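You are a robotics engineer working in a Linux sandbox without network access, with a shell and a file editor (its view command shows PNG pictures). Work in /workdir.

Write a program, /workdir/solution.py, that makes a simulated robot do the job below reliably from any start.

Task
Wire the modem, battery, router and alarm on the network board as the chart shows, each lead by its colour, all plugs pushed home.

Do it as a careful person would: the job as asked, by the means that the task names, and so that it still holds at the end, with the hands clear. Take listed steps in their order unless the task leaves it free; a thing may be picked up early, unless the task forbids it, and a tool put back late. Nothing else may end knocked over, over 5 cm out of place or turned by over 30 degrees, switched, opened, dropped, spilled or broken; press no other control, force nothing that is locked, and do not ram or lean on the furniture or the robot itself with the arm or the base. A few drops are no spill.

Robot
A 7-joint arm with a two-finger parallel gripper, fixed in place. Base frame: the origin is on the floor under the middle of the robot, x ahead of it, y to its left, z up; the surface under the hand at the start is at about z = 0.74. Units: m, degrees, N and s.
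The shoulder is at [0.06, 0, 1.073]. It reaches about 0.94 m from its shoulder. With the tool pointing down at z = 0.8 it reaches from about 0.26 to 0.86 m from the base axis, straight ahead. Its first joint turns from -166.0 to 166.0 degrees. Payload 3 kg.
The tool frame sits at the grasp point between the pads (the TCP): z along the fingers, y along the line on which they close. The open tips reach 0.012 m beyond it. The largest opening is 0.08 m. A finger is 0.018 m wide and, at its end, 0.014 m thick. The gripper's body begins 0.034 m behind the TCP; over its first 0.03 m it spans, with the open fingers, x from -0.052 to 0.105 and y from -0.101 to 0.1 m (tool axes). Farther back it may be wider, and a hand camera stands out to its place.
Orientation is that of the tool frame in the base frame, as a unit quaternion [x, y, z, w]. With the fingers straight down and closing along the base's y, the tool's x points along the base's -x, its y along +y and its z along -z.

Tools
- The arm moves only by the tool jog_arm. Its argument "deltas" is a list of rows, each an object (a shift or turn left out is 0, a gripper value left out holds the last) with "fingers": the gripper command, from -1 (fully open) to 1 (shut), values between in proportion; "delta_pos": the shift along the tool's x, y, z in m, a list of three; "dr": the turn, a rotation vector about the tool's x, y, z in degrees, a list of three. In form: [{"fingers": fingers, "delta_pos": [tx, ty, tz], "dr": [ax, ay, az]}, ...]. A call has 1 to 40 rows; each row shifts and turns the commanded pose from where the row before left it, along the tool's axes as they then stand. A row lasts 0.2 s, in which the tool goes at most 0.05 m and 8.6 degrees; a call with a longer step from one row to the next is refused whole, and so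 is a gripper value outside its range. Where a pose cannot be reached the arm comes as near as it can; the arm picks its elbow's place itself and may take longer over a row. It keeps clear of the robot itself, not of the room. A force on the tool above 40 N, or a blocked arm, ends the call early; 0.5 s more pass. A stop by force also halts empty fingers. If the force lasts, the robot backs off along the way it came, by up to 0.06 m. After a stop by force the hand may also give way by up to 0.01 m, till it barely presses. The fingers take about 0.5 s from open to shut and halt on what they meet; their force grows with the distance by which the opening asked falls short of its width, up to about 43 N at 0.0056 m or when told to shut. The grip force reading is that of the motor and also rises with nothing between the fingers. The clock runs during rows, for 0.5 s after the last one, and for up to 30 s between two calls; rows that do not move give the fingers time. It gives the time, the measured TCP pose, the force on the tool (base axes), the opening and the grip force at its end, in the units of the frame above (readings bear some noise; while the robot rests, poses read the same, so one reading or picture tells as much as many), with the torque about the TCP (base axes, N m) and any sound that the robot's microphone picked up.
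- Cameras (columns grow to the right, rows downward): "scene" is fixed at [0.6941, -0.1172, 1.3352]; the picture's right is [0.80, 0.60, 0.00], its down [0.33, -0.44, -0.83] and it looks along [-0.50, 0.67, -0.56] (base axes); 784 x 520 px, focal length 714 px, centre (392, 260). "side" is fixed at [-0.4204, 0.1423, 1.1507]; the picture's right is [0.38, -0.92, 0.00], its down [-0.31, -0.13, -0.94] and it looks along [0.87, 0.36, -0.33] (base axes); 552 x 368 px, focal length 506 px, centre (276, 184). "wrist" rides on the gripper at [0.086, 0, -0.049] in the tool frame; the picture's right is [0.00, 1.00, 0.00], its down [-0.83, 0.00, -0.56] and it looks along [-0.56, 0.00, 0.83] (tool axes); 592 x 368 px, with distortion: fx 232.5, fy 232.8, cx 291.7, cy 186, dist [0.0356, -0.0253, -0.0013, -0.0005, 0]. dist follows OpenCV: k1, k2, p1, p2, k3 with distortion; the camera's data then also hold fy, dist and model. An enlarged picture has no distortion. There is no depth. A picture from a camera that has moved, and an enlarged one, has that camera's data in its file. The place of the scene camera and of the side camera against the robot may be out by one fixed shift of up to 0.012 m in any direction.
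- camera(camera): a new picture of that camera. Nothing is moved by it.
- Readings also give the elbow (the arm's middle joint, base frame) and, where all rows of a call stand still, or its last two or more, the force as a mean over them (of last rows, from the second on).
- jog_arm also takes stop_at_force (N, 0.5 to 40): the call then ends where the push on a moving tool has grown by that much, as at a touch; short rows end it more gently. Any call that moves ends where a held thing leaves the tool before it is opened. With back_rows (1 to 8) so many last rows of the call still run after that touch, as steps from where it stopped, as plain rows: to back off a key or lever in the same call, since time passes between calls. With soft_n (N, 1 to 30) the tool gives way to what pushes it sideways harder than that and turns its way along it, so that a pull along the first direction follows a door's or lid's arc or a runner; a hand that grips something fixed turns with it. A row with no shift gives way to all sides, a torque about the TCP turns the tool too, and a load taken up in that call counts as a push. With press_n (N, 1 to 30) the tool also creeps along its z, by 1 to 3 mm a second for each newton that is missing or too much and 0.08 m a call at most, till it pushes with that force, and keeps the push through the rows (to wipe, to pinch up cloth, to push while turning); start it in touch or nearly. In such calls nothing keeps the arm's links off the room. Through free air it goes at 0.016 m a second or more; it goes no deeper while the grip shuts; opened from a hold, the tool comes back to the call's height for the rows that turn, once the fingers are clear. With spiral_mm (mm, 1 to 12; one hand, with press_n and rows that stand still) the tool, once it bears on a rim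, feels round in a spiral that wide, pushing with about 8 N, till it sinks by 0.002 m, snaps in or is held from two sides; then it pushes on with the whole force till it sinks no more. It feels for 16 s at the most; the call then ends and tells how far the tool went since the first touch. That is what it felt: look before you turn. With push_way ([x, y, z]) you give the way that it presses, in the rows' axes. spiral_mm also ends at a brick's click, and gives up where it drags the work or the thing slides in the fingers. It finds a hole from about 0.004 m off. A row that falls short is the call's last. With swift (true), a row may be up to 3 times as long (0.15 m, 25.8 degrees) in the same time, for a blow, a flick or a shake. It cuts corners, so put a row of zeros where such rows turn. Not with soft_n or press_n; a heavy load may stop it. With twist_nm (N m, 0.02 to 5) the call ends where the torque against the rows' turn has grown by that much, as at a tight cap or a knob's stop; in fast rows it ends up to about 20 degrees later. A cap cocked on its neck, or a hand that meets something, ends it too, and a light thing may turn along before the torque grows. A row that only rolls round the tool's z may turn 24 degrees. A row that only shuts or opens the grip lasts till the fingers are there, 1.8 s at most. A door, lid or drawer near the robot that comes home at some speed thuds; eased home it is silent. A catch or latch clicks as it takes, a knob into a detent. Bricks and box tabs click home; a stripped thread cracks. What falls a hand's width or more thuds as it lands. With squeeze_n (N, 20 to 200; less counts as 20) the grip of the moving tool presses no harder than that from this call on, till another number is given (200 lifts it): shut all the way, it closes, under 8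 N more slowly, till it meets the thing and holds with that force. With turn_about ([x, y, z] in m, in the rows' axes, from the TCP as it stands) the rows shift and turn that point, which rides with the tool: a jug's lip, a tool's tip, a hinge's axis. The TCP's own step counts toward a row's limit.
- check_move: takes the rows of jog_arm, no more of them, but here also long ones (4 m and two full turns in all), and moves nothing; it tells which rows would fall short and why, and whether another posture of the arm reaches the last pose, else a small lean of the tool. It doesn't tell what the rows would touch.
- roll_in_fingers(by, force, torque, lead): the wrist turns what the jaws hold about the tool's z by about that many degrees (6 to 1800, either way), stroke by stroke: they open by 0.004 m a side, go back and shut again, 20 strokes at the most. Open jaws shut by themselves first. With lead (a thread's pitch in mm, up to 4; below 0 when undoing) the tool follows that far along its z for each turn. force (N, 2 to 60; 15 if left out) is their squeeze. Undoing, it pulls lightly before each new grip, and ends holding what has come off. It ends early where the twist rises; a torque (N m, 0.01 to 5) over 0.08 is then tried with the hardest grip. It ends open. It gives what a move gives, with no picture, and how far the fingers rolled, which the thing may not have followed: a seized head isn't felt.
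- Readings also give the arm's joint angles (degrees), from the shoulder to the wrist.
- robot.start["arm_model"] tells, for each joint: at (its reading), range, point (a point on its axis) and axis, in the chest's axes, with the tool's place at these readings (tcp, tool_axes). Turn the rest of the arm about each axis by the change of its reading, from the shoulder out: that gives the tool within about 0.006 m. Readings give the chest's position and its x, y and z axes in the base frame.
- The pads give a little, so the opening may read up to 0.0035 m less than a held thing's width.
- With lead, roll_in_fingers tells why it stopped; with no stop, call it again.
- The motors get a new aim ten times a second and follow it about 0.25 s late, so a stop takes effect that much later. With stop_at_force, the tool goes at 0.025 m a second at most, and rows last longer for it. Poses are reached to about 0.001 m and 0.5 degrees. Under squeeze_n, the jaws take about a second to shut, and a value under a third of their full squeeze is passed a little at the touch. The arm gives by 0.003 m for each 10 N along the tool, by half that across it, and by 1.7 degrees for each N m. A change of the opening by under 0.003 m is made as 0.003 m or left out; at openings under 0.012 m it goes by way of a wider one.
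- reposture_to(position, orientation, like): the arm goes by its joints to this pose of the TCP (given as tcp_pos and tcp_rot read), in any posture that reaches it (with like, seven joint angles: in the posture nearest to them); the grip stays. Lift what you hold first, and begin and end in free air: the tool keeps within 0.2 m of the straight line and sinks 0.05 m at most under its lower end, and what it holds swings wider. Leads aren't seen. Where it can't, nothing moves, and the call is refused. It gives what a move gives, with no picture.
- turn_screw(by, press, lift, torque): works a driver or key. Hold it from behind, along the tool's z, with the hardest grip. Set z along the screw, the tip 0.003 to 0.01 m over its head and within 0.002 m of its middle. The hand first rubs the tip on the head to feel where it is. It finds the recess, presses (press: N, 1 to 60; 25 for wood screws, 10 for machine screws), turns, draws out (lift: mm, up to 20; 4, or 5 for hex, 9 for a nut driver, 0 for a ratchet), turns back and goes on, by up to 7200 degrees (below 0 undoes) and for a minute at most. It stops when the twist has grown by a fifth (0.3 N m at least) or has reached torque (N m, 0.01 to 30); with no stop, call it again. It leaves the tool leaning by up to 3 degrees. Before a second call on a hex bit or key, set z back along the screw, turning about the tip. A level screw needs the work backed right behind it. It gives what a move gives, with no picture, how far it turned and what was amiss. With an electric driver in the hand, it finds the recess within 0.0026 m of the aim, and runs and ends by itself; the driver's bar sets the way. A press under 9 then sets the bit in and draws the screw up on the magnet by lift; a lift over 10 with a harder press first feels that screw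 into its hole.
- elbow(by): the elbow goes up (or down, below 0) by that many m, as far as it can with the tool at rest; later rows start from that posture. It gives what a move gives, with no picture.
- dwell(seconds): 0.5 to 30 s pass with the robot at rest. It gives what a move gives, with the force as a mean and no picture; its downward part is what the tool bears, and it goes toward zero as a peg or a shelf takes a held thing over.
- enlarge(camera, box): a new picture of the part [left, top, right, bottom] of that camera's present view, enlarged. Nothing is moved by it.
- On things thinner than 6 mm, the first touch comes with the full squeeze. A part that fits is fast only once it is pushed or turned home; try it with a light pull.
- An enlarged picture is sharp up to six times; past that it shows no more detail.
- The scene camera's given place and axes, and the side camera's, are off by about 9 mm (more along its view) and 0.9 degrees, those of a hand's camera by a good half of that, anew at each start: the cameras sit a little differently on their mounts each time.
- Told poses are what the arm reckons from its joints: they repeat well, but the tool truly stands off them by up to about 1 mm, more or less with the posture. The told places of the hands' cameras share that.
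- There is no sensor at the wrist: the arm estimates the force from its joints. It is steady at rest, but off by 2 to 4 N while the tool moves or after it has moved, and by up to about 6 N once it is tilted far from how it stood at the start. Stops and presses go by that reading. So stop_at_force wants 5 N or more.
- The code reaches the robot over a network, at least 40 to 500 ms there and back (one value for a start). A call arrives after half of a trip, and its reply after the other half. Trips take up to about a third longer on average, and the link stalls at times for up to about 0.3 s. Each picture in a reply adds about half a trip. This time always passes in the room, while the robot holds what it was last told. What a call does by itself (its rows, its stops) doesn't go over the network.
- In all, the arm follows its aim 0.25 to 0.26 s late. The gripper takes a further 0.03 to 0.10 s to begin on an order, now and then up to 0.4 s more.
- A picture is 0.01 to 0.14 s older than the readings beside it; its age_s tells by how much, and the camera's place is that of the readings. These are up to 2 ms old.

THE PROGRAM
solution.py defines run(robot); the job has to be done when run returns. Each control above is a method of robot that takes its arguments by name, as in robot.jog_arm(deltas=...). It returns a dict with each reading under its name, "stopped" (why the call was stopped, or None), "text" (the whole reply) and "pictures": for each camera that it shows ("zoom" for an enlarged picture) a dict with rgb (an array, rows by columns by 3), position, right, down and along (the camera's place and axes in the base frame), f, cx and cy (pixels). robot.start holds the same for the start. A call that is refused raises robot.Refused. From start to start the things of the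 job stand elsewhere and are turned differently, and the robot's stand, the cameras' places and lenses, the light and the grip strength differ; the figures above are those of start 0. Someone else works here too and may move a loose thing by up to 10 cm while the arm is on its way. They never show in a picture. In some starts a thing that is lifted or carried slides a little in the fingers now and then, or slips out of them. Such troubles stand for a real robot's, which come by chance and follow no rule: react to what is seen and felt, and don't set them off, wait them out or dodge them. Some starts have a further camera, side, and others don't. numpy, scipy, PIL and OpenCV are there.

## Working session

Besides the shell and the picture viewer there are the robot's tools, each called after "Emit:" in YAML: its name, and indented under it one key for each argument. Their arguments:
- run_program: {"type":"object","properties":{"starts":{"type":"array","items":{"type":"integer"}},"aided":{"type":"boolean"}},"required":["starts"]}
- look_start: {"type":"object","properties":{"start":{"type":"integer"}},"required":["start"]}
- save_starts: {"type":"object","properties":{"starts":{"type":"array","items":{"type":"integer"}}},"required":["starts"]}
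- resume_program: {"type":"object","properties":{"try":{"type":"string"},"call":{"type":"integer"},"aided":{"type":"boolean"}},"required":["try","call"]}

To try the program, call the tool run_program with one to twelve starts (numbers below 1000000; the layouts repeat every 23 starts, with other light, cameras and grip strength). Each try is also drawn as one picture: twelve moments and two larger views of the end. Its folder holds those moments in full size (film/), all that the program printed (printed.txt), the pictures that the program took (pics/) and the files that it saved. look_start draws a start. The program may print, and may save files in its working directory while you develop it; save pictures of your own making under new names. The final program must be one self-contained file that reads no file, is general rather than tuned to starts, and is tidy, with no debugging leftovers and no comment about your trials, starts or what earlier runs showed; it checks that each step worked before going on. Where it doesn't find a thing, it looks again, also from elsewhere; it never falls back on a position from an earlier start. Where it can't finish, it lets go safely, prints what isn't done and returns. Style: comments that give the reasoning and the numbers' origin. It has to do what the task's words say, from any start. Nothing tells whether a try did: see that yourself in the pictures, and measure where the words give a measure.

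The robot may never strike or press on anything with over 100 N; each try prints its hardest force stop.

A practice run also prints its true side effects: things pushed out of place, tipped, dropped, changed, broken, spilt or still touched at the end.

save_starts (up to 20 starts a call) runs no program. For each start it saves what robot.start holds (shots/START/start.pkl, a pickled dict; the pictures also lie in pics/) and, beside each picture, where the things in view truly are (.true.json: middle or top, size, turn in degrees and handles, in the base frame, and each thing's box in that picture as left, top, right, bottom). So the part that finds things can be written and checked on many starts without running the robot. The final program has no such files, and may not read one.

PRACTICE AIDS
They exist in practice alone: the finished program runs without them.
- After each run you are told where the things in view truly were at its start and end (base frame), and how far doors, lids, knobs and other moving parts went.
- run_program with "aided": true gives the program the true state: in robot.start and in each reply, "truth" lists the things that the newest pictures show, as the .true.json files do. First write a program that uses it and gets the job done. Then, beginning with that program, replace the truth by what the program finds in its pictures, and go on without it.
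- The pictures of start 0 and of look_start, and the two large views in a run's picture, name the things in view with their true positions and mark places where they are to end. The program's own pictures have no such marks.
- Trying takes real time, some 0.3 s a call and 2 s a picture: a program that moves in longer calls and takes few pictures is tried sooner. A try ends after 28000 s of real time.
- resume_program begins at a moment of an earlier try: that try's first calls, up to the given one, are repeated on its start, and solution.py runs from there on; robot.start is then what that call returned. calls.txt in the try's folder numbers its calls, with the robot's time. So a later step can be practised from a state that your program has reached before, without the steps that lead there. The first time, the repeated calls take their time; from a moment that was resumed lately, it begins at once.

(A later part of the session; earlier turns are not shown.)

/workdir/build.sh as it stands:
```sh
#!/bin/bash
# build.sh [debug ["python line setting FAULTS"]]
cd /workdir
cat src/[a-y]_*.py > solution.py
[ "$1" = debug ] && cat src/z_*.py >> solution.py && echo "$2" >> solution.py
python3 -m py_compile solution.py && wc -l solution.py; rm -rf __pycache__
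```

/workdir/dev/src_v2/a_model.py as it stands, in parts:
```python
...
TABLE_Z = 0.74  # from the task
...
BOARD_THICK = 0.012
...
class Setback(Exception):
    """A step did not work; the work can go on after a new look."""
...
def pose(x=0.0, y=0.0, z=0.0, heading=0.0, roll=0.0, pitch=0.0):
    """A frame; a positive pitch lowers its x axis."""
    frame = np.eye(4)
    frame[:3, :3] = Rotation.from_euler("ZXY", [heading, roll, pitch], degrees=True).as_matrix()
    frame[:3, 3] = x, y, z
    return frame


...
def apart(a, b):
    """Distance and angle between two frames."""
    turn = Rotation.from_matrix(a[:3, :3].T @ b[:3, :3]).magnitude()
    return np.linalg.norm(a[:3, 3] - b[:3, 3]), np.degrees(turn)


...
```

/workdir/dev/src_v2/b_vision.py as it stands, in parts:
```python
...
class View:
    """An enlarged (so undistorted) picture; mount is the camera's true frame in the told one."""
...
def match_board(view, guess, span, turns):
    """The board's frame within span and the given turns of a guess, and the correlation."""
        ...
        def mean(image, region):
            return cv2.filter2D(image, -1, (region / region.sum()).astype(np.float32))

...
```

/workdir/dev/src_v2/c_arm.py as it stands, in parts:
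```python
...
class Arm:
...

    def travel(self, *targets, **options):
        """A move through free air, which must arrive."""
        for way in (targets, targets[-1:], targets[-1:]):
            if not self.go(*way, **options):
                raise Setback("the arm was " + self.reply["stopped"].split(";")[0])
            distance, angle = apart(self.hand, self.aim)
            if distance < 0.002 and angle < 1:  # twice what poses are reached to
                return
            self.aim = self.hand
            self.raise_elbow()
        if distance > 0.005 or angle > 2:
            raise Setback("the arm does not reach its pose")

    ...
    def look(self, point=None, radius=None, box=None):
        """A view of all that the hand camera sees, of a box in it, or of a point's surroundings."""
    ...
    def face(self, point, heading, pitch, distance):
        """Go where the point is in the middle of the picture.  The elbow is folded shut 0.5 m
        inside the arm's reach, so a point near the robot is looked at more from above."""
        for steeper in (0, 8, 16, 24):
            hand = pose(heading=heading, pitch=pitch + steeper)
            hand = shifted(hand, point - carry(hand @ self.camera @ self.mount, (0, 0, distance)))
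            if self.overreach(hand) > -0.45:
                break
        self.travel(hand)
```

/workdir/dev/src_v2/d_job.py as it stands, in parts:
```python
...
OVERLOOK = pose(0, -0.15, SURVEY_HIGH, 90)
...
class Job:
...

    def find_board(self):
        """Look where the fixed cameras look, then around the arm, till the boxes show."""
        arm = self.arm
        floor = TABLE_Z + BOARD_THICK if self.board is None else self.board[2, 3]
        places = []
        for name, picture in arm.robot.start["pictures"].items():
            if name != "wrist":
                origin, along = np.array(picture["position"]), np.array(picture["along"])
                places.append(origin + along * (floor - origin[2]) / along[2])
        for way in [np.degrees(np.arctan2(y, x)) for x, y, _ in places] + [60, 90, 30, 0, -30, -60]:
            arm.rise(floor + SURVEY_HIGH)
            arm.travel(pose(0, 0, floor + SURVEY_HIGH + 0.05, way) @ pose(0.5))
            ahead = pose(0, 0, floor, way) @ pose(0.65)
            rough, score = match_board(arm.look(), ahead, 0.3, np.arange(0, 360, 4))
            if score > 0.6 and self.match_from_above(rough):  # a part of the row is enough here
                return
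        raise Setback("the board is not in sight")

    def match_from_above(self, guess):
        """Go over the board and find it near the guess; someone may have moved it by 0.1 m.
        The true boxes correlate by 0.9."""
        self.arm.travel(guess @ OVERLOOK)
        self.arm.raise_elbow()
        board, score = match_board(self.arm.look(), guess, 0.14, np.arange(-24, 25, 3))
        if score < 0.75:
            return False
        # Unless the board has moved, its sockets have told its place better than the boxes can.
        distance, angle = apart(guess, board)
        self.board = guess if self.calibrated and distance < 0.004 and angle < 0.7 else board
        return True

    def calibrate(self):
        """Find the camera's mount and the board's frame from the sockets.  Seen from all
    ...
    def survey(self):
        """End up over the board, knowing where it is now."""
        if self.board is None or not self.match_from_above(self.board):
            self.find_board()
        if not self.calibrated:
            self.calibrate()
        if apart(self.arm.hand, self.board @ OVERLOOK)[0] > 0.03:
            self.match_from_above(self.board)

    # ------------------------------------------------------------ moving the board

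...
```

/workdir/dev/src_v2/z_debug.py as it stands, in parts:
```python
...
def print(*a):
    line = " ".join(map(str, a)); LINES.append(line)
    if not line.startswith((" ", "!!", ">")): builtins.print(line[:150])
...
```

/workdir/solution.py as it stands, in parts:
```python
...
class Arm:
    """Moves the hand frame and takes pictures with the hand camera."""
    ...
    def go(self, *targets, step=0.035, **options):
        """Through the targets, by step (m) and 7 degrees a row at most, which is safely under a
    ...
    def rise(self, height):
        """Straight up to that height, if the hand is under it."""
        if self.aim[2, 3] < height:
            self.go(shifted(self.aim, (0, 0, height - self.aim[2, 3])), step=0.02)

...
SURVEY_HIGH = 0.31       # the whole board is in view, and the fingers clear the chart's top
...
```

Emit:
run_program:
  starts: [21,18,2,9,13,19,10,0]
  aided: true

```text
start 21: the program ran to its end; ended at 35 s after 30 calls; force stops 0; side effects: none; picture: runs/026_start21/film.png
truly, at the start (base frame, m): red lead middle [0.333, 0.599, 0.754]; red network plug middle [0.07, 0.593, 0.758], turned 91.0 degrees; red network plug middle [0.597, 0.605, 0.758], turned -89.0 degrees; black lead middle [0.254, 0.55, 0.754]; black power plug middle [0.118, 0.547, 0.758], turned 91.0 degrees; black power plug middle [0.391, 0.553, 0.758], turned -89.0 degrees; blue lead middle [0.395, 0.505, 0.755]; blue network plug middle [0.207, 0.501, 0.758], turned 91.0 degrees; blue network plug middle [0.584, 0.509, 0.758], turned -89.0 degrees; white lead middle [0.316, 0.455, 0.754]; white power plug middle [0.17, 0.452, 0.758], turned 91.0 degrees; white power plug middle [0.463, 0.458, 0.758], turned -89.0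 degrees
truly, at the end (base frame, m): red lead middle [0.333, 0.599, 0.754]; red network plug middle [0.07, 0.593, 0.758], turned 91.0 degrees; red network plug middle [0.597, 0.605, 0.758], turned -89.0 degrees; black lead middle [0.254, 0.55, 0.754]; black power plug middle [0.118, 0.547, 0.758], turned 91.0 degrees; black power plug middle [0.391, 0.553, 0.758], turned -89.0 degrees; blue lead middle [0.395, 0.505, 0.755]; blue network plug middle [0.207, 0.501, 0.758], turned 91.0 degrees; blue network plug middle [0.584, 0.509, 0.758], turned -89.0 degrees; white lead middle [0.316, 0.455, 0.754]; white power plug middle [0.17, 0.452, 0.758], turned 91.0 degrees; white power plug middle [0.463, 0.458, 0.758], turned -89.0 degrees
117 the arm does not reach its pose
130 the arm does not reach its pose

start 18: the program ran to its end; ended at 29 s after 24 calls; force stops 0; side effects: none; picture: runs/026_start18/film.png
truly, at the start (base frame, m): red lead middle [0.285, 0.619, 0.754]; red network plug middle [0.021, 0.627, 0.758], turned 88.0 degrees; red network plug middle [0.548, 0.612, 0.758], turned -92.0 degrees; black lead middle [0.203, 0.574, 0.754]; black power plug middle [0.067, 0.577, 0.758], turned 88.0 degrees; black power plug middle [0.34, 0.57, 0.758], turned -92.0 degrees; blue lead middle [0.342, 0.522, 0.755]; blue network plug middle [0.154, 0.527, 0.758], turned 88.0 degrees; blue network plug middle [0.53, 0.517, 0.758], turned -92.0 degrees; white lead middle [0.261, 0.476, 0.754]; white power plug middle [0.114, 0.48, 0.758], turned 88.0 degrees; white power plug middle [0.407, 0.472, 0.758], turned -92.0 degrees; network board middle [0.285, 0.614, 0.766], turned -2.0 degrees
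truly, at the end (base frame, m): red lead middle [0.285, 0.619, 0.754]; red network plug middle [0.021, 0.627, 0.758], turned 88.0 degrees; red network plug middle [0.548, 0.612, 0.758], turned -92.0 degrees; black lead middle [0.203, 0.574, 0.754]; black power plug middle [0.067, 0.577, 0.758], turned 88.0 degrees; black power plug middle [0.34, 0.57, 0.758], turned -92.0 degrees; blue lead middle [0.342, 0.522, 0.755]; blue network plug middle [0.154, 0.527, 0.758], turned 88.0 degrees; blue network plug middle [0.53, 0.517, 0.758], turned -92.0 degrees; white lead middle [0.261, 0.476, 0.754]; white power plug middle [0.114, 0.48, 0.758], turned 88.0 degrees; white power plug middle [0.407, 0.472, 0.758], turned -92.0 degrees
117 the arm does not reach its pose
130 the arm does not reach its pose

start 2: the program ran to its end; ended at 22 s after 25 calls; force stops 0; side effects: none; picture: runs/026_start2/film.png
truly, at the start (base frame, m): red lead middle [0.346, 0.58, 0.754]; red network plug middle [0.083, 0.564, 0.758], turned 93.0 degrees; red network plug middle [0.609, 0.595, 0.758], turned -87.0 degrees; black lead middle [0.269, 0.527, 0.754]; black power plug middle [0.132, 0.519, 0.758], turned 93.0 degrees; black power plug middle [0.405, 0.535, 0.758], turned -87.0 degrees; blue lead middle [0.411, 0.488, 0.755]; blue network plug middle [0.223, 0.476, 0.758], turned 93.0 degrees; blue network plug middle [0.599, 0.498, 0.758], turned -87.0 degrees; white lead middle [0.334, 0.435, 0.754]; white power plug middle [0.188, 0.426, 0.758], turned 93.0 degrees; white power plug middle [0.481, 0.443, 0.758], turned -87.0 degrees; network board middle [0.346, 0.575, 0.766], turned 3.0 degrees
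truly, at the end (base frame, m): red lead middle [0.346, 0.58, 0.754]; red network plug middle [0.083, 0.564, 0.758], turned 93.0 degrees; red network plug middle [0.609, 0.595, 0.758], turned -87.0 degrees; black lead middle [0.269, 0.527, 0.754]; black power plug middle [0.132, 0.519, 0.758], turned 93.0 degrees; black power plug middle [0.405, 0.535, 0.758], turned -87.0 degrees; blue lead middle [0.411, 0.488, 0.755]; blue network plug middle [0.223, 0.476, 0.758], turned 93.0 degrees; blue network plug middle [0.599, 0.498, 0.758], turned -87.0 degrees; white lead middle [0.334, 0.435, 0.754]; white power plug middle [0.188, 0.426, 0.758], turned 93.0 degrees; white power plug middle [0.481, 0.443, 0.758], turned -87.0 degrees
117 the arm does not reach its pose
130 the arm does not reach its pose

start 9: the program ran to its end; ended at 23 s after 25 calls; force stops 0; side effects: none; picture: runs/026_start9/film.png
truly, at the start (base frame, m): red lead middle [0.435, 0.543, 0.754]; red network plug middle [0.172, 0.546, 0.758], turned 89.0 degrees; red network plug middle [0.699, 0.54, 0.758], turned -91.0 degrees; black lead middle [0.355, 0.496, 0.754]; black power plug middle [0.218, 0.497, 0.758], turned 89.0 degrees; black power plug middle [0.492, 0.494, 0.758], turned -91.0 degrees; blue lead middle [0.494, 0.446, 0.755]; blue network plug middle [0.306, 0.448, 0.758], turned 89.0 degrees; blue network plug middle [0.683, 0.444, 0.758], turned -91.0 degrees; white lead middle [0.414, 0.399, 0.754]; white power plug middle [0.267, 0.401, 0.758], turned 89.0 degrees; white power plug middle [0.561, 0.397, 0.758], turned -91.0 degrees
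truly, at the end (base frame, m): red lead middle [0.435, 0.543, 0.754]; red network plug middle [0.172, 0.546, 0.758], turned 89.0 degrees; red network plug middle [0.699, 0.54, 0.758], turned -91.0 degrees; black lead middle [0.355, 0.496, 0.754]; black power plug middle [0.218, 0.497, 0.758], turned 89.0 degrees; black power plug middle [0.492, 0.494, 0.758], turned -91.0 degrees; blue lead middle [0.494, 0.446, 0.755]; blue network plug middle [0.306, 0.448, 0.758], turned 89.0 degrees; blue network plug middle [0.683, 0.444, 0.758], turned -91.0 degrees; white lead middle [0.414, 0.399, 0.754]; white power plug middle [0.267, 0.401, 0.758], turned 89.0 degrees; white power plug middle [0.561, 0.397, 0.758], turned -91.0 degrees
117 the arm does not reach its pose
130 the arm does not reach its pose

start 13: the program ran to its end; ended at 23 s after 24 calls; force stops 0; side effects: none; picture: runs/026_start13/film.png
truly, at the start (base frame, m): red lead middle [0.269, 0.669, 0.754]; red network plug middle [0.006, 0.675, 0.758], turned 89.0 degrees; red network plug middle [0.533, 0.664, 0.758], turned -91.0 degrees; black lead middle [0.188, 0.623, 0.754]; black power plug middle [0.051, 0.626, 0.758], turned 89.0 degrees; black power plug middle [0.325, 0.62, 0.758], turned -91.0 degrees; blue lead middle [0.327, 0.572, 0.755]; blue network plug middle [0.139, 0.576, 0.758], turned 89.0 degrees; blue network plug middle [0.515, 0.568, 0.758], turned -91.0 degrees; white lead middle [0.246, 0.526, 0.754]; white power plug middle [0.099, 0.529, 0.758], turned 89.0 degrees; white power plug middle [0.393, 0.523, 0.758], turned -91.0 degrees; network board middle [0.269, 0.664, 0.766], turned -1.0 degrees
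truly, at the end (base frame, m): red lead middle [0.269, 0.669, 0.754]; red network plug middle [0.006, 0.675, 0.758], turned 89.0 degrees; red network plug middle [0.533, 0.664, 0.758], turned -91.0 degrees; black lead middle [0.188, 0.623, 0.754]; black power plug middle [0.051, 0.626, 0.758], turned 89.0 degrees; black power plug middle [0.325, 0.62, 0.758], turned -91.0 degrees; blue lead middle [0.327, 0.572, 0.755]; blue network plug middle [0.139, 0.576, 0.758], turned 89.0 degrees; blue network plug middle [0.515, 0.568, 0.758], turned -91.0 degrees; white lead middle [0.246, 0.526, 0.754]; white power plug middle [0.099, 0.529, 0.758], turned 89.0 degrees; white power plug middle [0.393, 0.523, 0.758], turned -91.0 degrees
117 the arm does not reach its pose
130 the arm does not reach its pose

start 19: the program ran to its end; ended at 26 s after 25 calls; force stops 0; side effects: none; picture: runs/026_start19/film.png
truly, at the start (base frame, m): red lead middle [0.447, 0.513, 0.754]; red network plug middle [0.184, 0.532, 0.758], turned 86.0 degrees; red network plug middle [0.71, 0.494, 0.758], turned -94.0 degrees; black lead middle [0.364, 0.471, 0.754]; black power plug middle [0.227, 0.48, 0.758], turned 86.0 degrees; black power plug middle [0.5, 0.461, 0.758], turned -94.0 degrees; blue lead middle [0.5, 0.413, 0.755]; blue network plug middle [0.312, 0.426, 0.758], turned 86.0 degrees; blue network plug middle [0.688, 0.399, 0.758], turned -94.0 degrees; white lead middle [0.416, 0.37, 0.754]; white power plug middle [0.27, 0.381, 0.758], turned 86.0 degrees; white power plug middle [0.563, 0.36, 0.758], turned -94.0 degrees; network board middle [0.446, 0.508, 0.766], turned -4.0 degrees
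truly, at the end (base frame, m): red lead middle [0.447, 0.513, 0.754]; red network plug middle [0.184, 0.532, 0.758], turned 86.0 degrees; red network plug middle [0.71, 0.494, 0.758], turned -94.0 degrees; black lead middle [0.364, 0.471, 0.754]; black power plug middle [0.227, 0.48, 0.758], turned 86.0 degrees; black power plug middle [0.5, 0.461, 0.758], turned -94.0 degrees; blue lead middle [0.5, 0.413, 0.755]; blue network plug middle [0.312, 0.426, 0.758], turned 86.0 degrees; blue network plug middle [0.688, 0.399, 0.758], turned -94.0 degrees; white lead middle [0.416, 0.37, 0.754]; white power plug middle [0.27, 0.381, 0.758], turned 86.0 degrees; white power plug middle [0.563, 0.36, 0.758], turned -94.0 degrees
117 the arm does not reach its pose
130 the arm does not reach its pose

start 10: the program ran to its end; ended at 30 s after 25 calls; force stops 0; side effects: none; picture: runs/026_start10/film.png
truly, at the start (base frame, m): red lead middle [0.264, 0.623, 0.754]; red network plug middle [0.001, 0.647, 0.758], turned 85.0 degrees; red network plug middle [0.526, 0.598, 0.758], turned -95.0 degrees; black lead middle [0.18, 0.582, 0.754]; black power plug middle [0.043, 0.595, 0.758], turned 85.0 degrees; black power plug middle [0.316, 0.57, 0.758], turned -95.0 degrees; blue lead middle [0.314, 0.522, 0.755]; blue network plug middle [0.127, 0.539, 0.758], turned 85.0 degrees; blue network plug middle [0.502, 0.504, 0.758], turned -95.0 degrees; white lead middle [0.23, 0.481, 0.754]; white power plug middle [0.084, 0.495, 0.758], turned 85.0 degrees; white power plug middle [0.376, 0.468, 0.758], turned -95.0 degrees; network board middle [0.263, 0.618, 0.766], turned -5.0 degrees
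truly, at the end (base frame, m): red lead middle [0.264, 0.623, 0.754]; red network plug middle [0.001, 0.647, 0.758], turned 85.0 degrees; red network plug middle [0.526, 0.598, 0.758], turned -95.0 degrees; black lead middle [0.18, 0.582, 0.754]; black power plug middle [0.043, 0.595, 0.758], turned 85.0 degrees; black power plug middle [0.316, 0.57, 0.758], turned -95.0 degrees; blue lead middle [0.314, 0.522, 0.755]; blue network plug middle [0.127, 0.539, 0.758], turned 85.0 degrees; blue network plug middle [0.502, 0.504, 0.758], turned -95.0 degrees; white lead middle [0.23, 0.481, 0.754]; white power plug middle [0.084, 0.495, 0.758], turned 85.0 degrees; white power plug middle [0.376, 0.468, 0.758], turned -95.0 degrees
117 the arm does not reach its pose
130 the arm does not reach its pose

start 0: the program ran to its end; ended at 32 s after 26 calls; force stops 0; side effects: none; picture: runs/026_start0/film.png
truly, at the start (base frame, m): red lead middle [0.293, 0.502, 0.754]; red network plug middle [0.029, 0.5, 0.758], turned 90.0 degrees; red network plug middle [0.556, 0.503, 0.758], turned -90.0 degrees; black lead middle [0.213, 0.453, 0.754]; black power plug middle [0.076, 0.453, 0.758], turned 90.0 degrees; black power plug middle [0.35, 0.454, 0.758], turned -90.0 degrees; blue lead middle [0.353, 0.406, 0.755]; blue network plug middle [0.165, 0.405, 0.758], turned 90.0 degrees; blue network plug middle [0.542, 0.407, 0.758], turned -90.0 degrees; white lead middle [0.273, 0.358, 0.754]; white power plug middle [0.127, 0.357, 0.758], turned 90.0 degrees; white power plug middle [0.42, 0.359, 0.758], turned -90.0 degrees; network board middle [0.293, 0.497, 0.766], turned 0.0 degrees
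truly, at the end (base frame, m): red lead middle [0.293, 0.502, 0.754]; red network plug middle [0.029, 0.5, 0.758], turned 90.0 degrees; red network plug middle [0.556, 0.503, 0.758], turned -90.0 degrees; black lead middle [0.213, 0.453, 0.754]; black power plug middle [0.076, 0.453, 0.758], turned 90.0 degrees; black power plug middle [0.35, 0.454, 0.758], turned -90.0 degrees; blue lead middle [0.353, 0.406, 0.755]; blue network plug middle [0.165, 0.405, 0.758], turned 90.0 degrees; blue network plug middle [0.542, 0.407, 0.758], turned -90.0 degrees; white lead middle [0.273, 0.358, 0.754]; white power plug middle [0.127, 0.357, 0.758], turned 90.0 degrees; white power plug middle [0.42, 0.359, 0.758], turned -90.0 degrees
117 the arm does not reach its pose
130 the arm does not reach its pose
```

View /workdir/runs/026_start0/film.png

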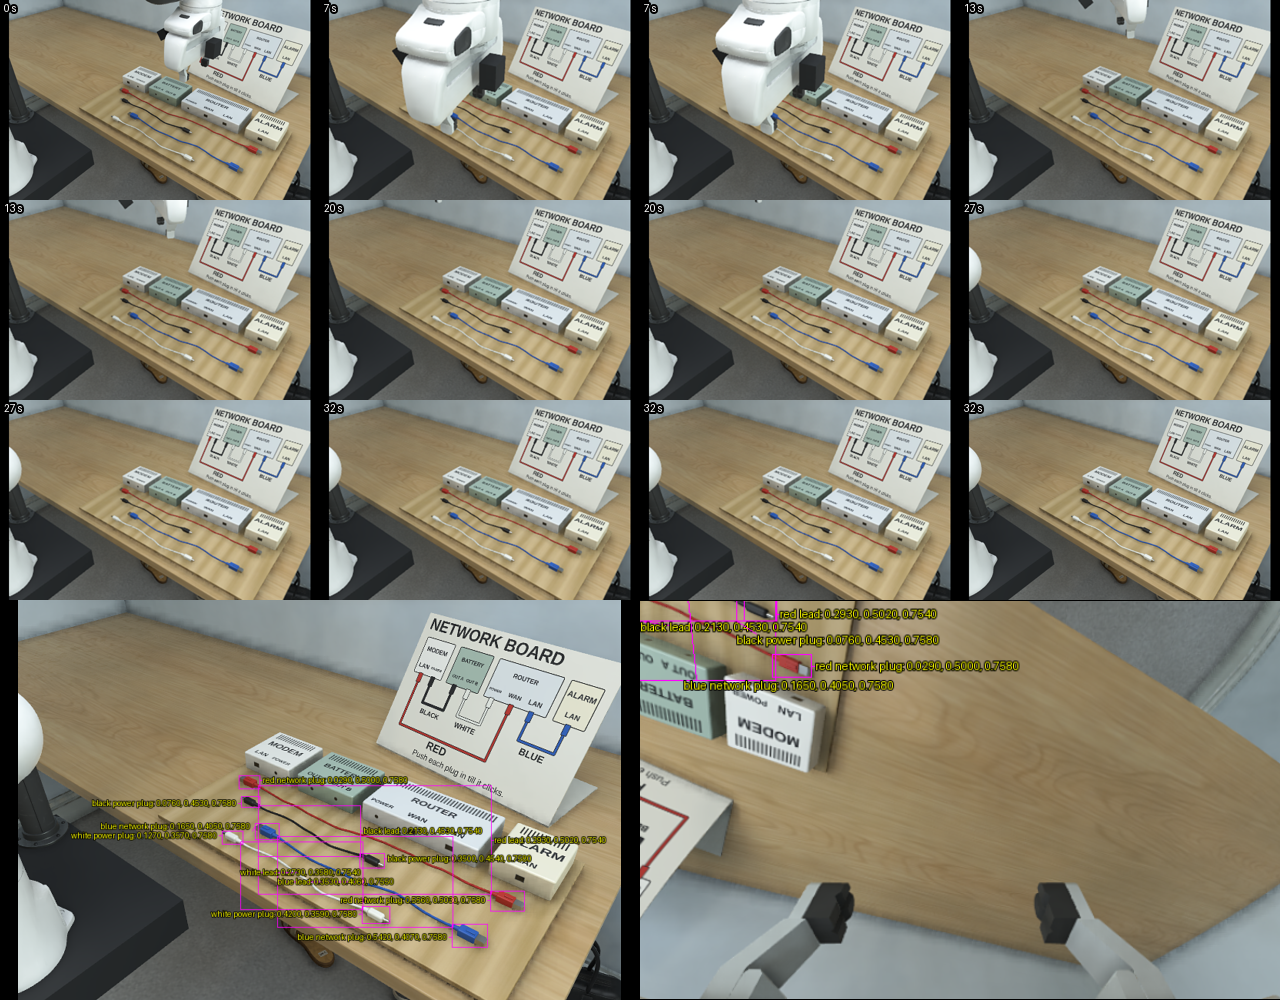

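```bash
cd /workdir; cat runs/026_start0/calls.txt; python3 - <<'E'
import pickle
s=pickle.load(open('/workdir/shots/0/start.pkl','rb'))
print(s['arm_model'])
E
```

```text
1 1.1 s jog_arm
2 4.4 s jog_arm
3 4.8 s enlarge
4 6.6 s jog_arm
5 7.0 s enlarge
6 8.8 s jog_arm
7 9.1 s enlarge
8 11.0 s jog_arm
9 11.3 s enlarge
10 13.1 s jog_arm
11 13.5 s enlarge
12 15.3 s jog_arm
13 15.7 s enlarge
14 17.5 s jog_arm
15 17.9 s enlarge
16 19.7 s jog_arm
17 20.8 s jog_arm
18 21.2 s enlarge
19 23.0 s jog_arm
20 23.4 s enlarge
21 26.6 s jog_arm
22 27.6 s jog_arm
23 28.7 s jog_arm
24 29.8 s jog_arm
25 30.9 s jog_arm
26 31.9 s jog_arm
{'at': [47.19, -2.57, 0.74, 127.69, 0.05, 54.89, 47.9], 'range': [[-164.0, 164.0], [-99.0, 99.0], [-164.0, 164.0], [6.0, 174.0], [-164.0, 164.0], [-33.0, 179.0], [-209.0, 119.0]], 'point': [[0.06, 0.0, 0.0], [0.06, 0.0, 0.0], [0.0504, -0.0104, 0.3157], [0.1056, 0.0508, 0.3194], [0.3479, 0.3191, 0.166], [0.3479, 0.3191, 0.166], [0.4069, 0.3844, 0.0589]], 'axis': [[0.0, 0.0, 1.0], [-0.7336, 0.6795, 0.0], [-0.0305, -0.0329, 0.999], [-0.7423, 0.6701, -0.0006], [0.5483, 0.607, -0.5753], [-0.742, 0.6704, 0.0001], [-0.0002, 0.0, -1.0]], 'slides': [False, False, False, False, False, False, False], 'tcp': [0.4069, 0.3844, -0.0411], 'tool_axes': [[-1.0, -0.0001, 0.0002], [-0.0001, 1.0, 0.0], [-0.0002, 0.0, -1.0]]}
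```

```bash
cd /workdir; cat > dev/looks.py <<'E'
import sys, glob, pickle, time, numpy as np
from multiprocessing import Pool
exec(open('/workdir/src/a_model.py').read()); exec(open('/workdir/src/b_vision.py').read())
cv2.setNumThreads(1)
TR={21:(.333,.594,1),18:(.285,.614,-2),2:(.346,.575,3),9:(.435,.538,-1),13:(.269,.664,-1),19:(.446,.508,-4),10:(.263,.618,-5),0:(.293,.497,0)}
def one(n):
    _,here,out=pickle.load(open(f'/workdir/runs/026_start{n}/looks.pkl','rb'))
    T=pose(TR[n][0],TR[n][1],.752,TR[n][2])@pose(0,0.045)
    lines=[]
    for label,span,turns in (('old',0.3,np.arange(0,360,4)),('new',0.45,np.arange(-170,-9,4))):
        row=[]; t=time.process_time()
        for way,p,told in out:
            v=View(p,told,np.eye(4)); B,s=match_board(v,pose(0,0,.752,way)@pose(.65),span,turns)
            d,a=apart(B,T); row.append('%3d:%.2f%s'%(way,s,' ' if d<0.03 and a<5 else 'X'))
        lines.append(f'{n:2d} {label} bearing {np.degrees(np.arctan2(T[1,3],T[0,3])):.0f} '+' '.join(row)+' %.1fs'%((time.process_time()-t)/len(out)))
    return '\n'.join(lines)
with Pool(4) as P: print('\n'.join(P.map(one,TR)))
E
python3 dev/looks.py
cat src/[a-y]_*.py > solution.py; cat >> solution.py <<'E'

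def run(robot):
    arm = Arm(robot); floor = TABLE_Z + BOARD_THICK
    arm.rise(floor + SURVEY_HIGH)
    for way in (90, 104, 117, 130):
        arm.go(pose(0, 0, floor + SURVEY_HIGH + 0.05, way) @ pose(0.5))
        print(way, arm.reply["text"].replace("\n", " | ")[:900], apart(arm.hand, arm.aim))
        arm.aim = arm.hand
E
```

```text
21 old bearing 63   0:0.74X  13:0.72X  26:0.73X  39:0.88   52:0.90   65:0.85   78:0.86   91:0.86  104:0.69X 1.0s
21 new bearing 63   0:0.74X  13:0.72X  26:0.74   39:0.88   52:0.90   65:0.85   78:0.86   91:0.86  104:0.66X 0.9s
18 old bearing 66   0:0.71X  13:0.70X  26:0.70X  39:0.84   52:0.90   65:0.90   78:0.88   91:0.87  104:0.69X 1.0s
18 new bearing 66   0:0.71X  13:0.70X  26:0.70X  39:0.84   52:0.90   65:0.90   78:0.88   91:0.87  104:0.75  0.9s
 2 old bearing 61   0:0.70X  13:0.71X  26:0.71X  39:0.93   52:0.95   65:0.92   78:0.94   91:0.92  104:0.71X 1.0s
 2 new bearing 61   0:0.70X  13:0.71X  26:0.71   39:0.93   52:0.95   65:0.92   78:0.94   91:0.92  104:0.72  0.9s
 9 old bearing 53   0:0.70X  13:0.71X  26:0.84   39:0.94   52:0.93   65:0.87   78:0.89   91:0.77X 104:0.62X 1.0s
 9 new bearing 53   0:0.70X  13:0.71X  26:0.84   39:0.94   52:0.93   65:0.87   78:0.89   91:0.83  104:0.62X 0.9s
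13 old bearing 69   0:0.70X  13:0.70X  26:0.68X  39:0.80   52:0.91   65:0.88   78:0.88   91:0.89  104:0.72X 1.0s
13 new bearing 69   0:0.70X  13:0.70X  26:0.68X  39:0.80   52:0.91   65:0.88   78:0.88   91:0.89  104:0.84  1.0s
19 old bearing 51   0:0.71X  13:0.72X  26:0.90   39:0.95   52:0.94   65:0.92   78:0.91   91:0.72X 104:0.58X 1.1s
19 new bearing 51   0:0.71X  13:0.72X  26:0.90   39:0.95   52:0.94   65:0.92   78:0.91   91:0.75  104:0.64X 0.9s
10 old bearing 68   0:0.70X  13:0.69X  26:0.70X  39:0.85   52:0.94   65:0.94   78:0.91   91:0.89  104:0.73X 1.1s
10 new bearing 68   0:0.70X  13:0.69X  26:0.70X  39:0.85   52:0.94   65:0.94   78:0.91   91:0.89  104:0.82  0.9s
 0 old bearing 62   0:0.71X  13:0.72X  26:0.80   39:0.92   52:0.94   65:0.93   78:0.91   91:0.90  104:0.72X 1.1s
 0 new bearing 62   0:0.71X  13:0.72X  26:0.80   39:0.92   52:0.94   65:0.93   78:0.91   91:0.90  104:0.72  0.9s
```

Emit:
run_program:
  starts: [0]
  aided: true

```text
start 0: the program ran to its end; ended at 11 s after 5 calls; force stops 0; side effects: none; picture: runs/027_start0/film.png
truly, at the start (base frame, m): red lead middle [0.293, 0.502, 0.754]; red network plug middle [0.029, 0.5, 0.758], turned 90.0 degrees; red network plug middle [0.556, 0.503, 0.758], turned -90.0 degrees; black lead middle [0.213, 0.453, 0.754]; black power plug middle [0.076, 0.453, 0.758], turned 90.0 degrees; black power plug middle [0.35, 0.454, 0.758], turned -90.0 degrees; blue lead middle [0.353, 0.406, 0.755]; blue network plug middle [0.165, 0.405, 0.758], turned 90.0 degrees; blue network plug middle [0.542, 0.407, 0.758], turned -90.0 degrees; white lead middle [0.273, 0.358, 0.754]; white power plug middle [0.127, 0.357, 0.758], turned 90.0 degrees; white power plug middle [0.42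, 0.359, 0.758], turned -90.0 degrees; network board middle [0.293, 0.497, 0.766], turned 0.0 degrees
truly, at the end (base frame, m): red lead middle [0.293, 0.502, 0.754]; red network plug middle [0.029, 0.5, 0.758], turned 90.0 degrees; red network plug middle [0.556, 0.503, 0.758], turned -90.0 degrees; black lead middle [0.213, 0.453, 0.754]; black power plug middle [0.076, 0.453, 0.758], turned 90.0 degrees; black power plug middle [0.35, 0.454, 0.758], turned -90.0 degrees; blue lead middle [0.353, 0.406, 0.755]; blue network plug middle [0.165, 0.405, 0.758], turned 90.0 degrees; blue network plug middle [0.542, 0.407, 0.758], turned -90.0 degrees; white lead middle [0.273, 0.358, 0.754]; white power plug middle [0.127, 0.357, 0.758], turned 90.0 degrees; white power plug middle [0.42, 0.359, 0.758], turned -90.0 degrees
90 time_s: 4.7 | tcp_pos: [-0.0007, 0.4998, 1.111] | tcp_rot: [0.707, -0.707, 0.001, -0.001] | force: [0.2, 1.4, -0.8] | wrist_torque: [-0.03, 0.04, -0.02] | finger_gap: 0.08 | finger_force: 0.0 | joint angles: [71.7, -10.2, 23.9, 123.1, 4.4, 66.2, 3.5] | elbow: [0.0339, 0.0279, 1.397] | joints allow a turn about the tool's z of: [120.0, -210.0] | chest position: [-0.0001, -0.0, 1.073] | chest axes: [[1.0, 0.0001, 0.0], [-0.0001, 1.0, 0.0], [0.0, 0.0, 1.0]] (np.float64(0.0012369316876854478), np.float64(0.16208130496294998))
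104 time_s: 6.4 | tcp_pos: [-0.121, 0.4854, 1.113] | tcp_rot: [0.789, -0.614, 0.002, 0.0] | force: [-0.1, 1.2, -0.3] | wrist_torque: [0.02, 0.08, -0.03] | finger_gap: 0.08 | finger_force: 0.1 | joint angles: [77.3, -7.9, 31.7, 119.9, 4.4, 67.0, 2.9] | elbow: [0.023, 0.0351, 1.3959] | joints allow a turn about the tool's z of: [120.0, -210.0] | chest position: [-0.0001, 0.0001, 1.073] | chest axes: [[1.0, 0.0, 0.0], [0.0, 1.0, -0.0001], [0.0, 0.0001, 1.0]] (np.float64(0.001032035886739246), np.float64(0.317639452055124))
117 time_s: 9.4 | tcp_pos: [-0.2003, 0.4554, 1.1128] | tcp_rot: [0.835, -0.55, -0.003, -0.001] | force: [2.1, 0.9, 1.0] | wrist_torque: [0.0, 0.3, -0.07] | finger_gap: 0.08 | finger_force: 0.0 | joint angles: [138.9, -6.1, -18.5, 119.1, -2.0, 66.4, 8.0] | elbow: [0.0439, 0.0491, 1.396] | out of reach, approached as far as the arm can: row 4 (row 4: the arm would meet the robot's body; short by 0.028 m and 3.0 degrees) | joints allow a turn about the tool's z of: [10.0, -210.0] | chest position: [-0.0001, -0.0, 1.073] | chest axes: [[1.0, 0.0001, 0.0], [-0.0001, 1.0, 0.0], [0.0, 0.0, 1.0]] (np.float64(0.028481955459308823), np.float64(3.761896838909354))
130 time_s: 10.5 | tcp_pos: [-0.1999, 0.4555, 1.1128] | tcp_rot: [0.835, -0.55, -0.003, 0.0] | force: [2.0, 0.9, 1.0] | wrist_torque: [0.0, 0.3, -0.07] | finger_gap: 0.08 | finger_force: 0.1 | joint angles: [138.9, -6.1, -18.6, 119.1, -2.0, 66.4, 7.9] | elbow: [0.0439, 0.0491, 1.396] | out of reach, approached as far as the arm can: row 1 (row 1: the arm would meet the robot's body; short by 0.028 m and 3.0 degrees) | joints allow a turn about the tool's z of: [10.0, -210.0] | chest position: [-0.0001, -0.0, 1.073] | chest axes: [[1.0, 0.0, 0.0], [0.0, 1.0, 0.0], [0.0, 0.0, 1.0]] (np.float64(0.14147230464994304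), np.float64(16.747909163976633))
```

```bash
cd /workdir; for d in runs/01[5-9]* runs/02[0-3]*; do [ -f $d/dbg.txt ] && echo "$(basename $d) $(grep '  board pic' $d/dbg.txt | sed 's/.*score \([0-9.]*\).*/\1/' | tr '\n' ' ')"; done
```

```text
015_start23 0.94 0.94 0.94 0.94 0.95 0.94 0.94 0.94 0.94 0.93 0.93 0.93 0.93 0.93 0.93 0.93 0.93 0.93 0.93 0.93 0.92 0.93 0.93 0.93 0.93 0.93 0.93 0.93 0.93 0.93 0.93 0.93 0.93 0.93 0.93 0.93 0.93 0.93 0.93 0.93 0.93 0.93 0.93 0.93 0.93 0.93 0.93 0.93 0.93 0.93 0.93 0.93 0.93 0.93 0.93 
015_start24 0.90 0.93 0.94 0.94 0.94 0.94 0.94 0.93 0.93 0.93 0.92 0.92 0.92 
015_start28 0.89 0.94 0.94 0.94 0.95 0.95 0.95 0.95 0.95 0.95 0.94 0.94 0.93 0.93 0.93 0.92 
015_start33 0.94 0.95 0.95 0.95 0.95 0.95 0.95 0.94 0.94 0.93 0.93 0.92 0.92 
015_start46 0.94 0.94 0.94 0.94 0.94 0.94 0.94 0.94 0.93 0.93 0.92 0.92 0.91 
015_start48 0.93 0.95 0.96 0.96 0.96 0.96 0.96 0.95 0.95 0.95 0.94 0.93 0.93 0.93 
017_start23 0.94 0.94 0.94 0.95 0.95 0.94 0.94 0.94 0.94 0.93 0.92 0.92 0.91 
017_start29 0.94 0.91 0.92 0.92 0.92 0.92 0.92 0.91 0.91 0.91 0.89 0.90 0.89 
017_start32 0.91 0.94 0.94 0.94 0.95 0.95 0.95 0.95 0.95 0.95 0.94 0.94 0.93 0.93 0.92 
017_start49 0.95 0.95 0.95 0.95 0.95 0.95 0.95 0.95 0.94 0.94 0.93 0.93 0.92 
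017_start52 0.96 0.93 0.94 0.94 0.94 0.94 0.93 0.93 0.92 0.92 0.91 0.91 0.90 
017_start69 0.92 0.94 0.94 0.94 0.94 0.94 0.94 0.93 0.93 0.92 0.92 0.92 0.91 
018_start30 0.87 0.89 0.92 0.92 0.93 0.93 0.94 0.94 0.94 0.94 0.94 0.94 0.94 0.94 0.94 0.94 0.93 0.93 0.93 0.93 0.92 0.92 0.92 0.92 0.91 0.91 0.90 0.90 0.90 0.90 0.90 0.90 0.90 0.90 0.90 0.89 0.89 0.89 0.89 0.89 0.90 0.90 0.90 0.89 0.89 0.90 0.90 0.89 
018_start47 0.89 0.90 0.95 0.95 0.95 0.95 0.94 0.95 0.94 0.95 0.94 0.95 0.94 0.94 0.94 0.94 0.94 0.93 0.93 0.93 0.93 0.92 0.92 0.92 0.92 0.92 0.92 0.92 0.92 0.92 0.92 0.92 0.92 0.92 0.92 0.92 0.92 0.92 0.92 
018_start57 0.88 0.87 0.89 0.89 0.89 0.89 0.89 0.89 0.89 0.88 0.89 0.89 0.89 0.88 0.88 0.88 0.88 0.87 0.88 0.88 0.87 0.87 0.87 0.86 0.86 0.86 0.86 
019_start30 0.87 0.89 0.92 0.93 0.93 0.94 0.93 0.95 0.94 
019_start5 0.91 0.94 0.94 0.94 0.95 0.95 0.95 0.95 0.95 
020_start30 0.87 0.89 0.92 0.92 0.94 0.95 0.95 0.95 0.95 0.95 0.94 0.94 0.94 0.94 0.93 0.93 0.93 0.92 0.93 0.92 0.93 0.92 0.91 0.91 0.91 
020_start47 0.89 0.90 0.95 0.94 0.94 0.95 0.95 0.95 0.94 0.94 0.94 0.94 0.94 0.94 0.94 0.93 0.93 0.93 0.93 0.92 0.92 0.92 0.92 
021_start24 0.91 0.93 0.94 0.94 0.94 0.94 0.93 0.94 0.93 0.93 0.92 
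022_start1001 0.91 0.93 0.96 0.96 0.95 0.96 0.95 0.95 0.95 0.94 0.93 0.93 0.92 0.92 
022_start25 0.94 0.95 0.95 0.95 0.95 0.95 0.95 0.95 0.94 0.94 0.94 0.93 0.92 0.92 
022_start27 0.92 0.94 0.93 0.93 0.94 0.94 0.93 0.93 0.93 0.93 0.92 0.91 0.91 0.91 
022_start31 0.90 0.89 0.90 0.91 0.92 0.91 0.91 0.91 0.91 0.90 0.90 0.89 0.89 0.88 
022_start51 0.88 0.93 0.94 0.94 0.95 0.96 0.96 0.95 0.95 0.94 0.94 0.94 0.93 0.93 0.92 
022_start77 0.89 0.88 0.90 0.90 0.90 0.91 0.90 0.90 0.90 0.90 0.89 0.88 0.87 0.87 0.87 
023_start54 0.90 0.91 0.91 0.91 0.92 0.92 0.92 0.92 0.91 0.91 0.90 0.89 0.88 0.87 
023_start55 0.90 0.94 0.94 0.94 0.95 0.95 0.95 0.95 0.95 0.95 0.94 0.93 0.93 0.93 0.92 
023_start74 0.88 0.93 0.94 0.94 0.95 0.95 0.95 0.95 0.95 0.95 0.94 0.93 0.93 0.92 0.92 
023_start77 0.89 0.88 0.90 0.90 0.91 0.91 0.91 0.90 0.90 0.90 0.89 0.89 0.89 0.88 
023_start80 0.89 0.90 0.90 0.90 0.90 0.90 0.90 0.89 0.89 0.89 0.88 0.87 0.87 0.87 
```

```bash
cd /workdir; python3 - <<'E'
import re
p='src/c_arm.py'; s=open(p).read()
s=s.replace('''    def travel(self, *targets, **options):
        """A move through free air, which must arrive."""
''','''    def travel(self, *targets, exact=True, **options):
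        """A move through free air.  It must arrive, unless near will do, as for a look."""
''')
s=s.replace('''        if distance > 0.005 or angle > 2:
            raise Setback("the arm does not reach its pose")''','''        if exact and (distance > 0.005 or angle > 2):
            raise Setback("the arm does not reach its pose")''')
s=s.replace('''                break
        self.travel(hand)''','''                break
        self.travel(hand, exact=False)''')
open(p,'w').write(s)
p='src/d_job.py'; s=open(p).read()
a=s.index('    def find_board(self):'); b=s.index('    def match_from_above')
s=s[:a]+'''    def find_board(self):
        """Look around the arm, first where the fixed cameras look.  The whole row correlates by
        over 0.8, a part of it on the wrong boxes by about 0.7; short of 0.8, the best look counts."""
        arm = self.arm
        floor = TABLE_Z + BOARD_THICK if self.board is None else self.board[2, 3]
        hints = []
        for name, picture in arm.robot.start["pictures"].items():
            if name != "wrist":
                origin, along = np.array(picture["position"]), np.array(picture["along"])
                x, y, _ = origin + along * (floor - origin[2]) / along[2]
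                hints.append(np.degrees(np.arctan2(y, x)))
        found = []
        for way in sorted(range(-90, 91, 30), key=lambda way: abs(way - np.mean(hints))):
            arm.rise(floor + SURVEY_HIGH)
            arm.travel(pose(0, 0, floor + SURVEY_HIGH + 0.05, way) @ pose(0.5), exact=False)
            # A board that can be wired has its sockets toward the arm.
            facing = pose(0, 0, floor, way) @ pose(0.65, heading=-90)
            found.append(match_board(arm.look(), facing, 0.45, np.arange(-80, 81, 4)))
            if found[-1][1] > 0.8:
                break
        rough, score = max(found, key=lambda match: match[1])
        if score < 0.6 or not self.match_from_above(rough):
            raise Setback("the board is not in sight")

'''+s[b:]
s=s.replace('''        self.arm.travel(guess @ OVERLOOK)
''','''        self.arm.travel(guess @ OVERLOOK, exact=False)
''')
s=s.replace('''        if self.board is None or not self.match_from_above(self.board):
            self.find_board()
        if not self.calibrated:
            self.calibrate()
''','''        if not self.calibrated:
            self.find_board()
            self.calibrate()
        elif not self.match_from_above(self.board):
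            self.find_board()
''')
open(p,'w').write(s)
E
diff dev/src_v2/c_arm.py src/c_arm.py; diff dev/src_v2/d_job.py src/d_job.py; awk 'length>108' src/[a-y]*.py; ./build.sh debug
```

```text
86,87c86,87
<     def travel(self, *targets, **options):
<         """A move through free air, which must arrive."""
---
>     def travel(self, *targets, exact=True, **options):
>         """A move through free air.  It must arrive, unless near will do, as for a look."""
96c96
<         if distance > 0.005 or angle > 2:
---
>         if exact and (distance > 0.005 or angle > 2):
148c148
<         self.travel(hand)
---
>         self.travel(hand, exact=False)
57c57,58
<         """Look where the fixed cameras look, then around the arm, till the boxes show."""
---
>         """Look around the arm, first where the fixed cameras look.  The whole row correlates by
>         over 0.8, a part of it on the wrong boxes by about 0.7; short of 0.8, the best look counts."""
60c61
<         places = []
---
>         hints = []
64,65c65,68
<                 places.append(origin + along * (floor - origin[2]) / along[2])
<         for way in [np.degrees(np.arctan2(y, x)) for x, y, _ in places] + [60, 90, 30, 0, -30, -60]:
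---
>                 x, y, _ = origin + along * (floor - origin[2]) / along[2]
>                 hints.append(np.degrees(np.arctan2(y, x)))
>         found = []
>         for way in sorted(range(-90, 91, 30), key=lambda way: abs(way - np.mean(hints))):
67,72c70,78
<             arm.travel(pose(0, 0, floor + SURVEY_HIGH + 0.05, way) @ pose(0.5))
<             ahead = pose(0, 0, floor, way) @ pose(0.65)
<             rough, score = match_board(arm.look(), ahead, 0.3, np.arange(0, 360, 4))
<             if score > 0.6 and self.match_from_above(rough):  # a part of the row is enough here
<                 return
<         raise Setback("the board is not in sight")
---
>             arm.travel(pose(0, 0, floor + SURVEY_HIGH + 0.05, way) @ pose(0.5), exact=False)
>             # A board that can be wired has its sockets toward the arm.
>             facing = pose(0, 0, floor, way) @ pose(0.65, heading=-90)
>             found.append(match_board(arm.look(), facing, 0.45, np.arange(-80, 81, 4)))
>             if found[-1][1] > 0.8:
>                 break
>         rough, score = max(found, key=lambda match: match[1])
>         if score < 0.6 or not self.match_from_above(rough):
>             raise Setback("the board is not in sight")
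77c83
<         self.arm.travel(guess @ OVERLOOK)
---
>         self.arm.travel(guess @ OVERLOOK, exact=False)
115,116d120
<         if self.board is None or not self.match_from_above(self.board):
<             self.find_board()
117a122
>             self.find_board()
118a124,125
>         elif not self.match_from_above(self.board):
>             self.find_board()
1244 solution.py
```

Emit:
run_program:
  starts: [21,18,44]
  aided: true

```text
start 21: the program ran to its end; ended at 178 s after 132 calls; force stops 0; side effects: none; picture: runs/028_start21/film.png
truly, at the start (base frame, m): red lead middle [0.333, 0.599, 0.754]; red network plug middle [0.07, 0.593, 0.758], turned 91.0 degrees; red network plug middle [0.597, 0.605, 0.758], turned -89.0 degrees; black lead middle [0.254, 0.55, 0.754]; black power plug middle [0.118, 0.547, 0.758], turned 91.0 degrees; black power plug middle [0.391, 0.553, 0.758], turned -89.0 degrees; blue lead middle [0.395, 0.505, 0.755]; blue network plug middle [0.207, 0.501, 0.758], turned 91.0 degrees; blue network plug middle [0.584, 0.509, 0.758], turned -89.0 degrees; white lead middle [0.316, 0.455, 0.754]; white power plug middle [0.17, 0.452, 0.758], turned 91.0 degrees; white power plug middle [0.463, 0.458, 0.758], turned -89.0 degrees
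truly, at the end (base frame, m): red lead middle [0.333, 0.599, 0.754]; red network plug middle [0.07, 0.593, 0.758], turned 91.0 degrees; red network plug middle [0.597, 0.605, 0.758], turned -89.0 degrees; black lead middle [0.254, 0.55, 0.754]; black power plug middle [0.118, 0.547, 0.758], turned 91.0 degrees; black power plug middle [0.391, 0.553, 0.758], turned -89.0 degrees; blue lead middle [0.395, 0.505, 0.755]; blue network plug middle [0.207, 0.501, 0.758], turned 91.0 degrees; blue network plug middle [0.584, 0.509, 0.758], turned -89.0 degrees; white lead middle [0.316, 0.455, 0.754]; white power plug middle [0.17, 0.452, 0.758], turned 91.0 degrees; white power plug middle [0.463, 0.458, 0.758], turned -89.0 degrees; network board middle [0.333, 0.594, 0.766], turned 1.0 degrees
Setback: too few sockets are seen.
Setback: too few sockets are seen.
Setback: too few sockets are seen.
Setback: too few sockets are seen.
Setback: too few sockets are seen.
Not done: the black plug in modem POWER, the black plug in battery OUT A, the white plug in battery OUT B, the white plug in router POWER, the red plu

start 18: the program ran to its end; ended at 529 s after 334 calls; force stops 0; side effects: none; picture: runs/028_start18/film.png
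truly, at the start (base frame, m): red lead middle [0.285, 0.619, 0.754]; red network plug middle [0.021, 0.627, 0.758], turned 88.0 degrees; red network plug middle [0.548, 0.612, 0.758], turned -92.0 degrees; black lead middle [0.203, 0.574, 0.754]; black power plug middle [0.067, 0.577, 0.758], turned 88.0 degrees; black power plug middle [0.34, 0.57, 0.758], turned -92.0 degrees; blue lead middle [0.342, 0.522, 0.755]; blue network plug middle [0.154, 0.527, 0.758], turned 88.0 degrees; blue network plug middle [0.53, 0.517, 0.758], turned -92.0 degrees; white lead middle [0.261, 0.476, 0.754]; white power plug middle [0.114, 0.48, 0.758], turned 88.0 degrees; white power plug middle [0.407, 0.472, 0.758], turned -92.0 degrees; network board middle [0.285, 0.614, 0.766], turned -2.0 degrees
truly, at the end (base frame, m): red lead middle [0.18, 0.547, 0.759]; red network plug middle [0.005, 0.657, 0.773], turned -1.0 degrees; red network plug middle [0.362, 0.647, 0.773], turned -2.0 degrees; black lead middle [0.106, 0.579, 0.766]; black power plug middle [0.056, 0.654, 0.773], turned -2.0 degrees; black power plug middle [0.147, 0.651, 0.773], turned -1.0 degrees; blue lead middle [0.481, 0.543, 0.762]; blue network plug middle [0.432, 0.644, 0.773], turned -2.0 degrees; blue network plug middle [0.55, 0.641, 0.773], turned -2.0 degrees; white lead middle [0.252, 0.569, 0.762]; white power plug middle [0.203, 0.649, 0.773], turned -2.0 degrees; white power plug middle [0.292, 0.647, 0.773], turned -1.0 degrees; network board middle [0.284, 0.615, 0.766], turned -2.0 degrees
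All eight plugs are home.

start 44: the program ran to its end; ended at 557 s after 365 calls; force stops 0; side effects: none; picture: runs/028_start44/film.png
truly, at the start (base frame, m): red lead middle [0.333, 0.599, 0.754]; red network plug middle [0.07, 0.593, 0.758], turned 91.0 degrees; red network plug middle [0.597, 0.605, 0.758], turned -89.0 degrees; black lead middle [0.254, 0.55, 0.754]; black power plug middle [0.118, 0.547, 0.758], turned 91.0 degrees; black power plug middle [0.391, 0.553, 0.758], turned -89.0 degrees; blue lead middle [0.395, 0.505, 0.755]; blue network plug middle [0.207, 0.501, 0.758], turned 91.0 degrees; blue network plug middle [0.584, 0.509, 0.758], turned -89.0 degrees; white lead middle [0.316, 0.455, 0.754]; white power plug middle [0.17, 0.452, 0.758], turned 91.0 degrees; white power plug middle [0.463, 0.458, 0.758], turned -89.0 degrees; network board middle [0.333, 0.594, 0.766], turned 1.0 degrees
truly, at the end (base frame, m): red lead middle [0.232, 0.522, 0.759]; red network plug middle [0.052, 0.623, 0.773], turned 2.0 degrees; red network plug middle [0.409, 0.63, 0.773], turned 1.0 degrees; black lead middle [0.157, 0.55, 0.765]; black power plug middle [0.103, 0.622, 0.773], turned 1.0 degrees; black power plug middle [0.195, 0.624, 0.773], turned 2.0 degrees; blue lead middle [0.533, 0.533, 0.762]; blue network plug middle [0.48, 0.632, 0.773], turned 1.0 degrees; blue network plug middle [0.598, 0.634, 0.773], turned 1.0 degrees; white lead middle [0.303, 0.548, 0.762]; white power plug middle [0.25, 0.625, 0.773], turned 1.0 degrees; white power plug middle [0.34, 0.627, 0.773], turned 2.0 degrees; network board middle [0.333, 0.595, 0.766], turned 1.0 degrees
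Setback: the blue plug has not snapped into router LAN.
All eight plugs are home.
```

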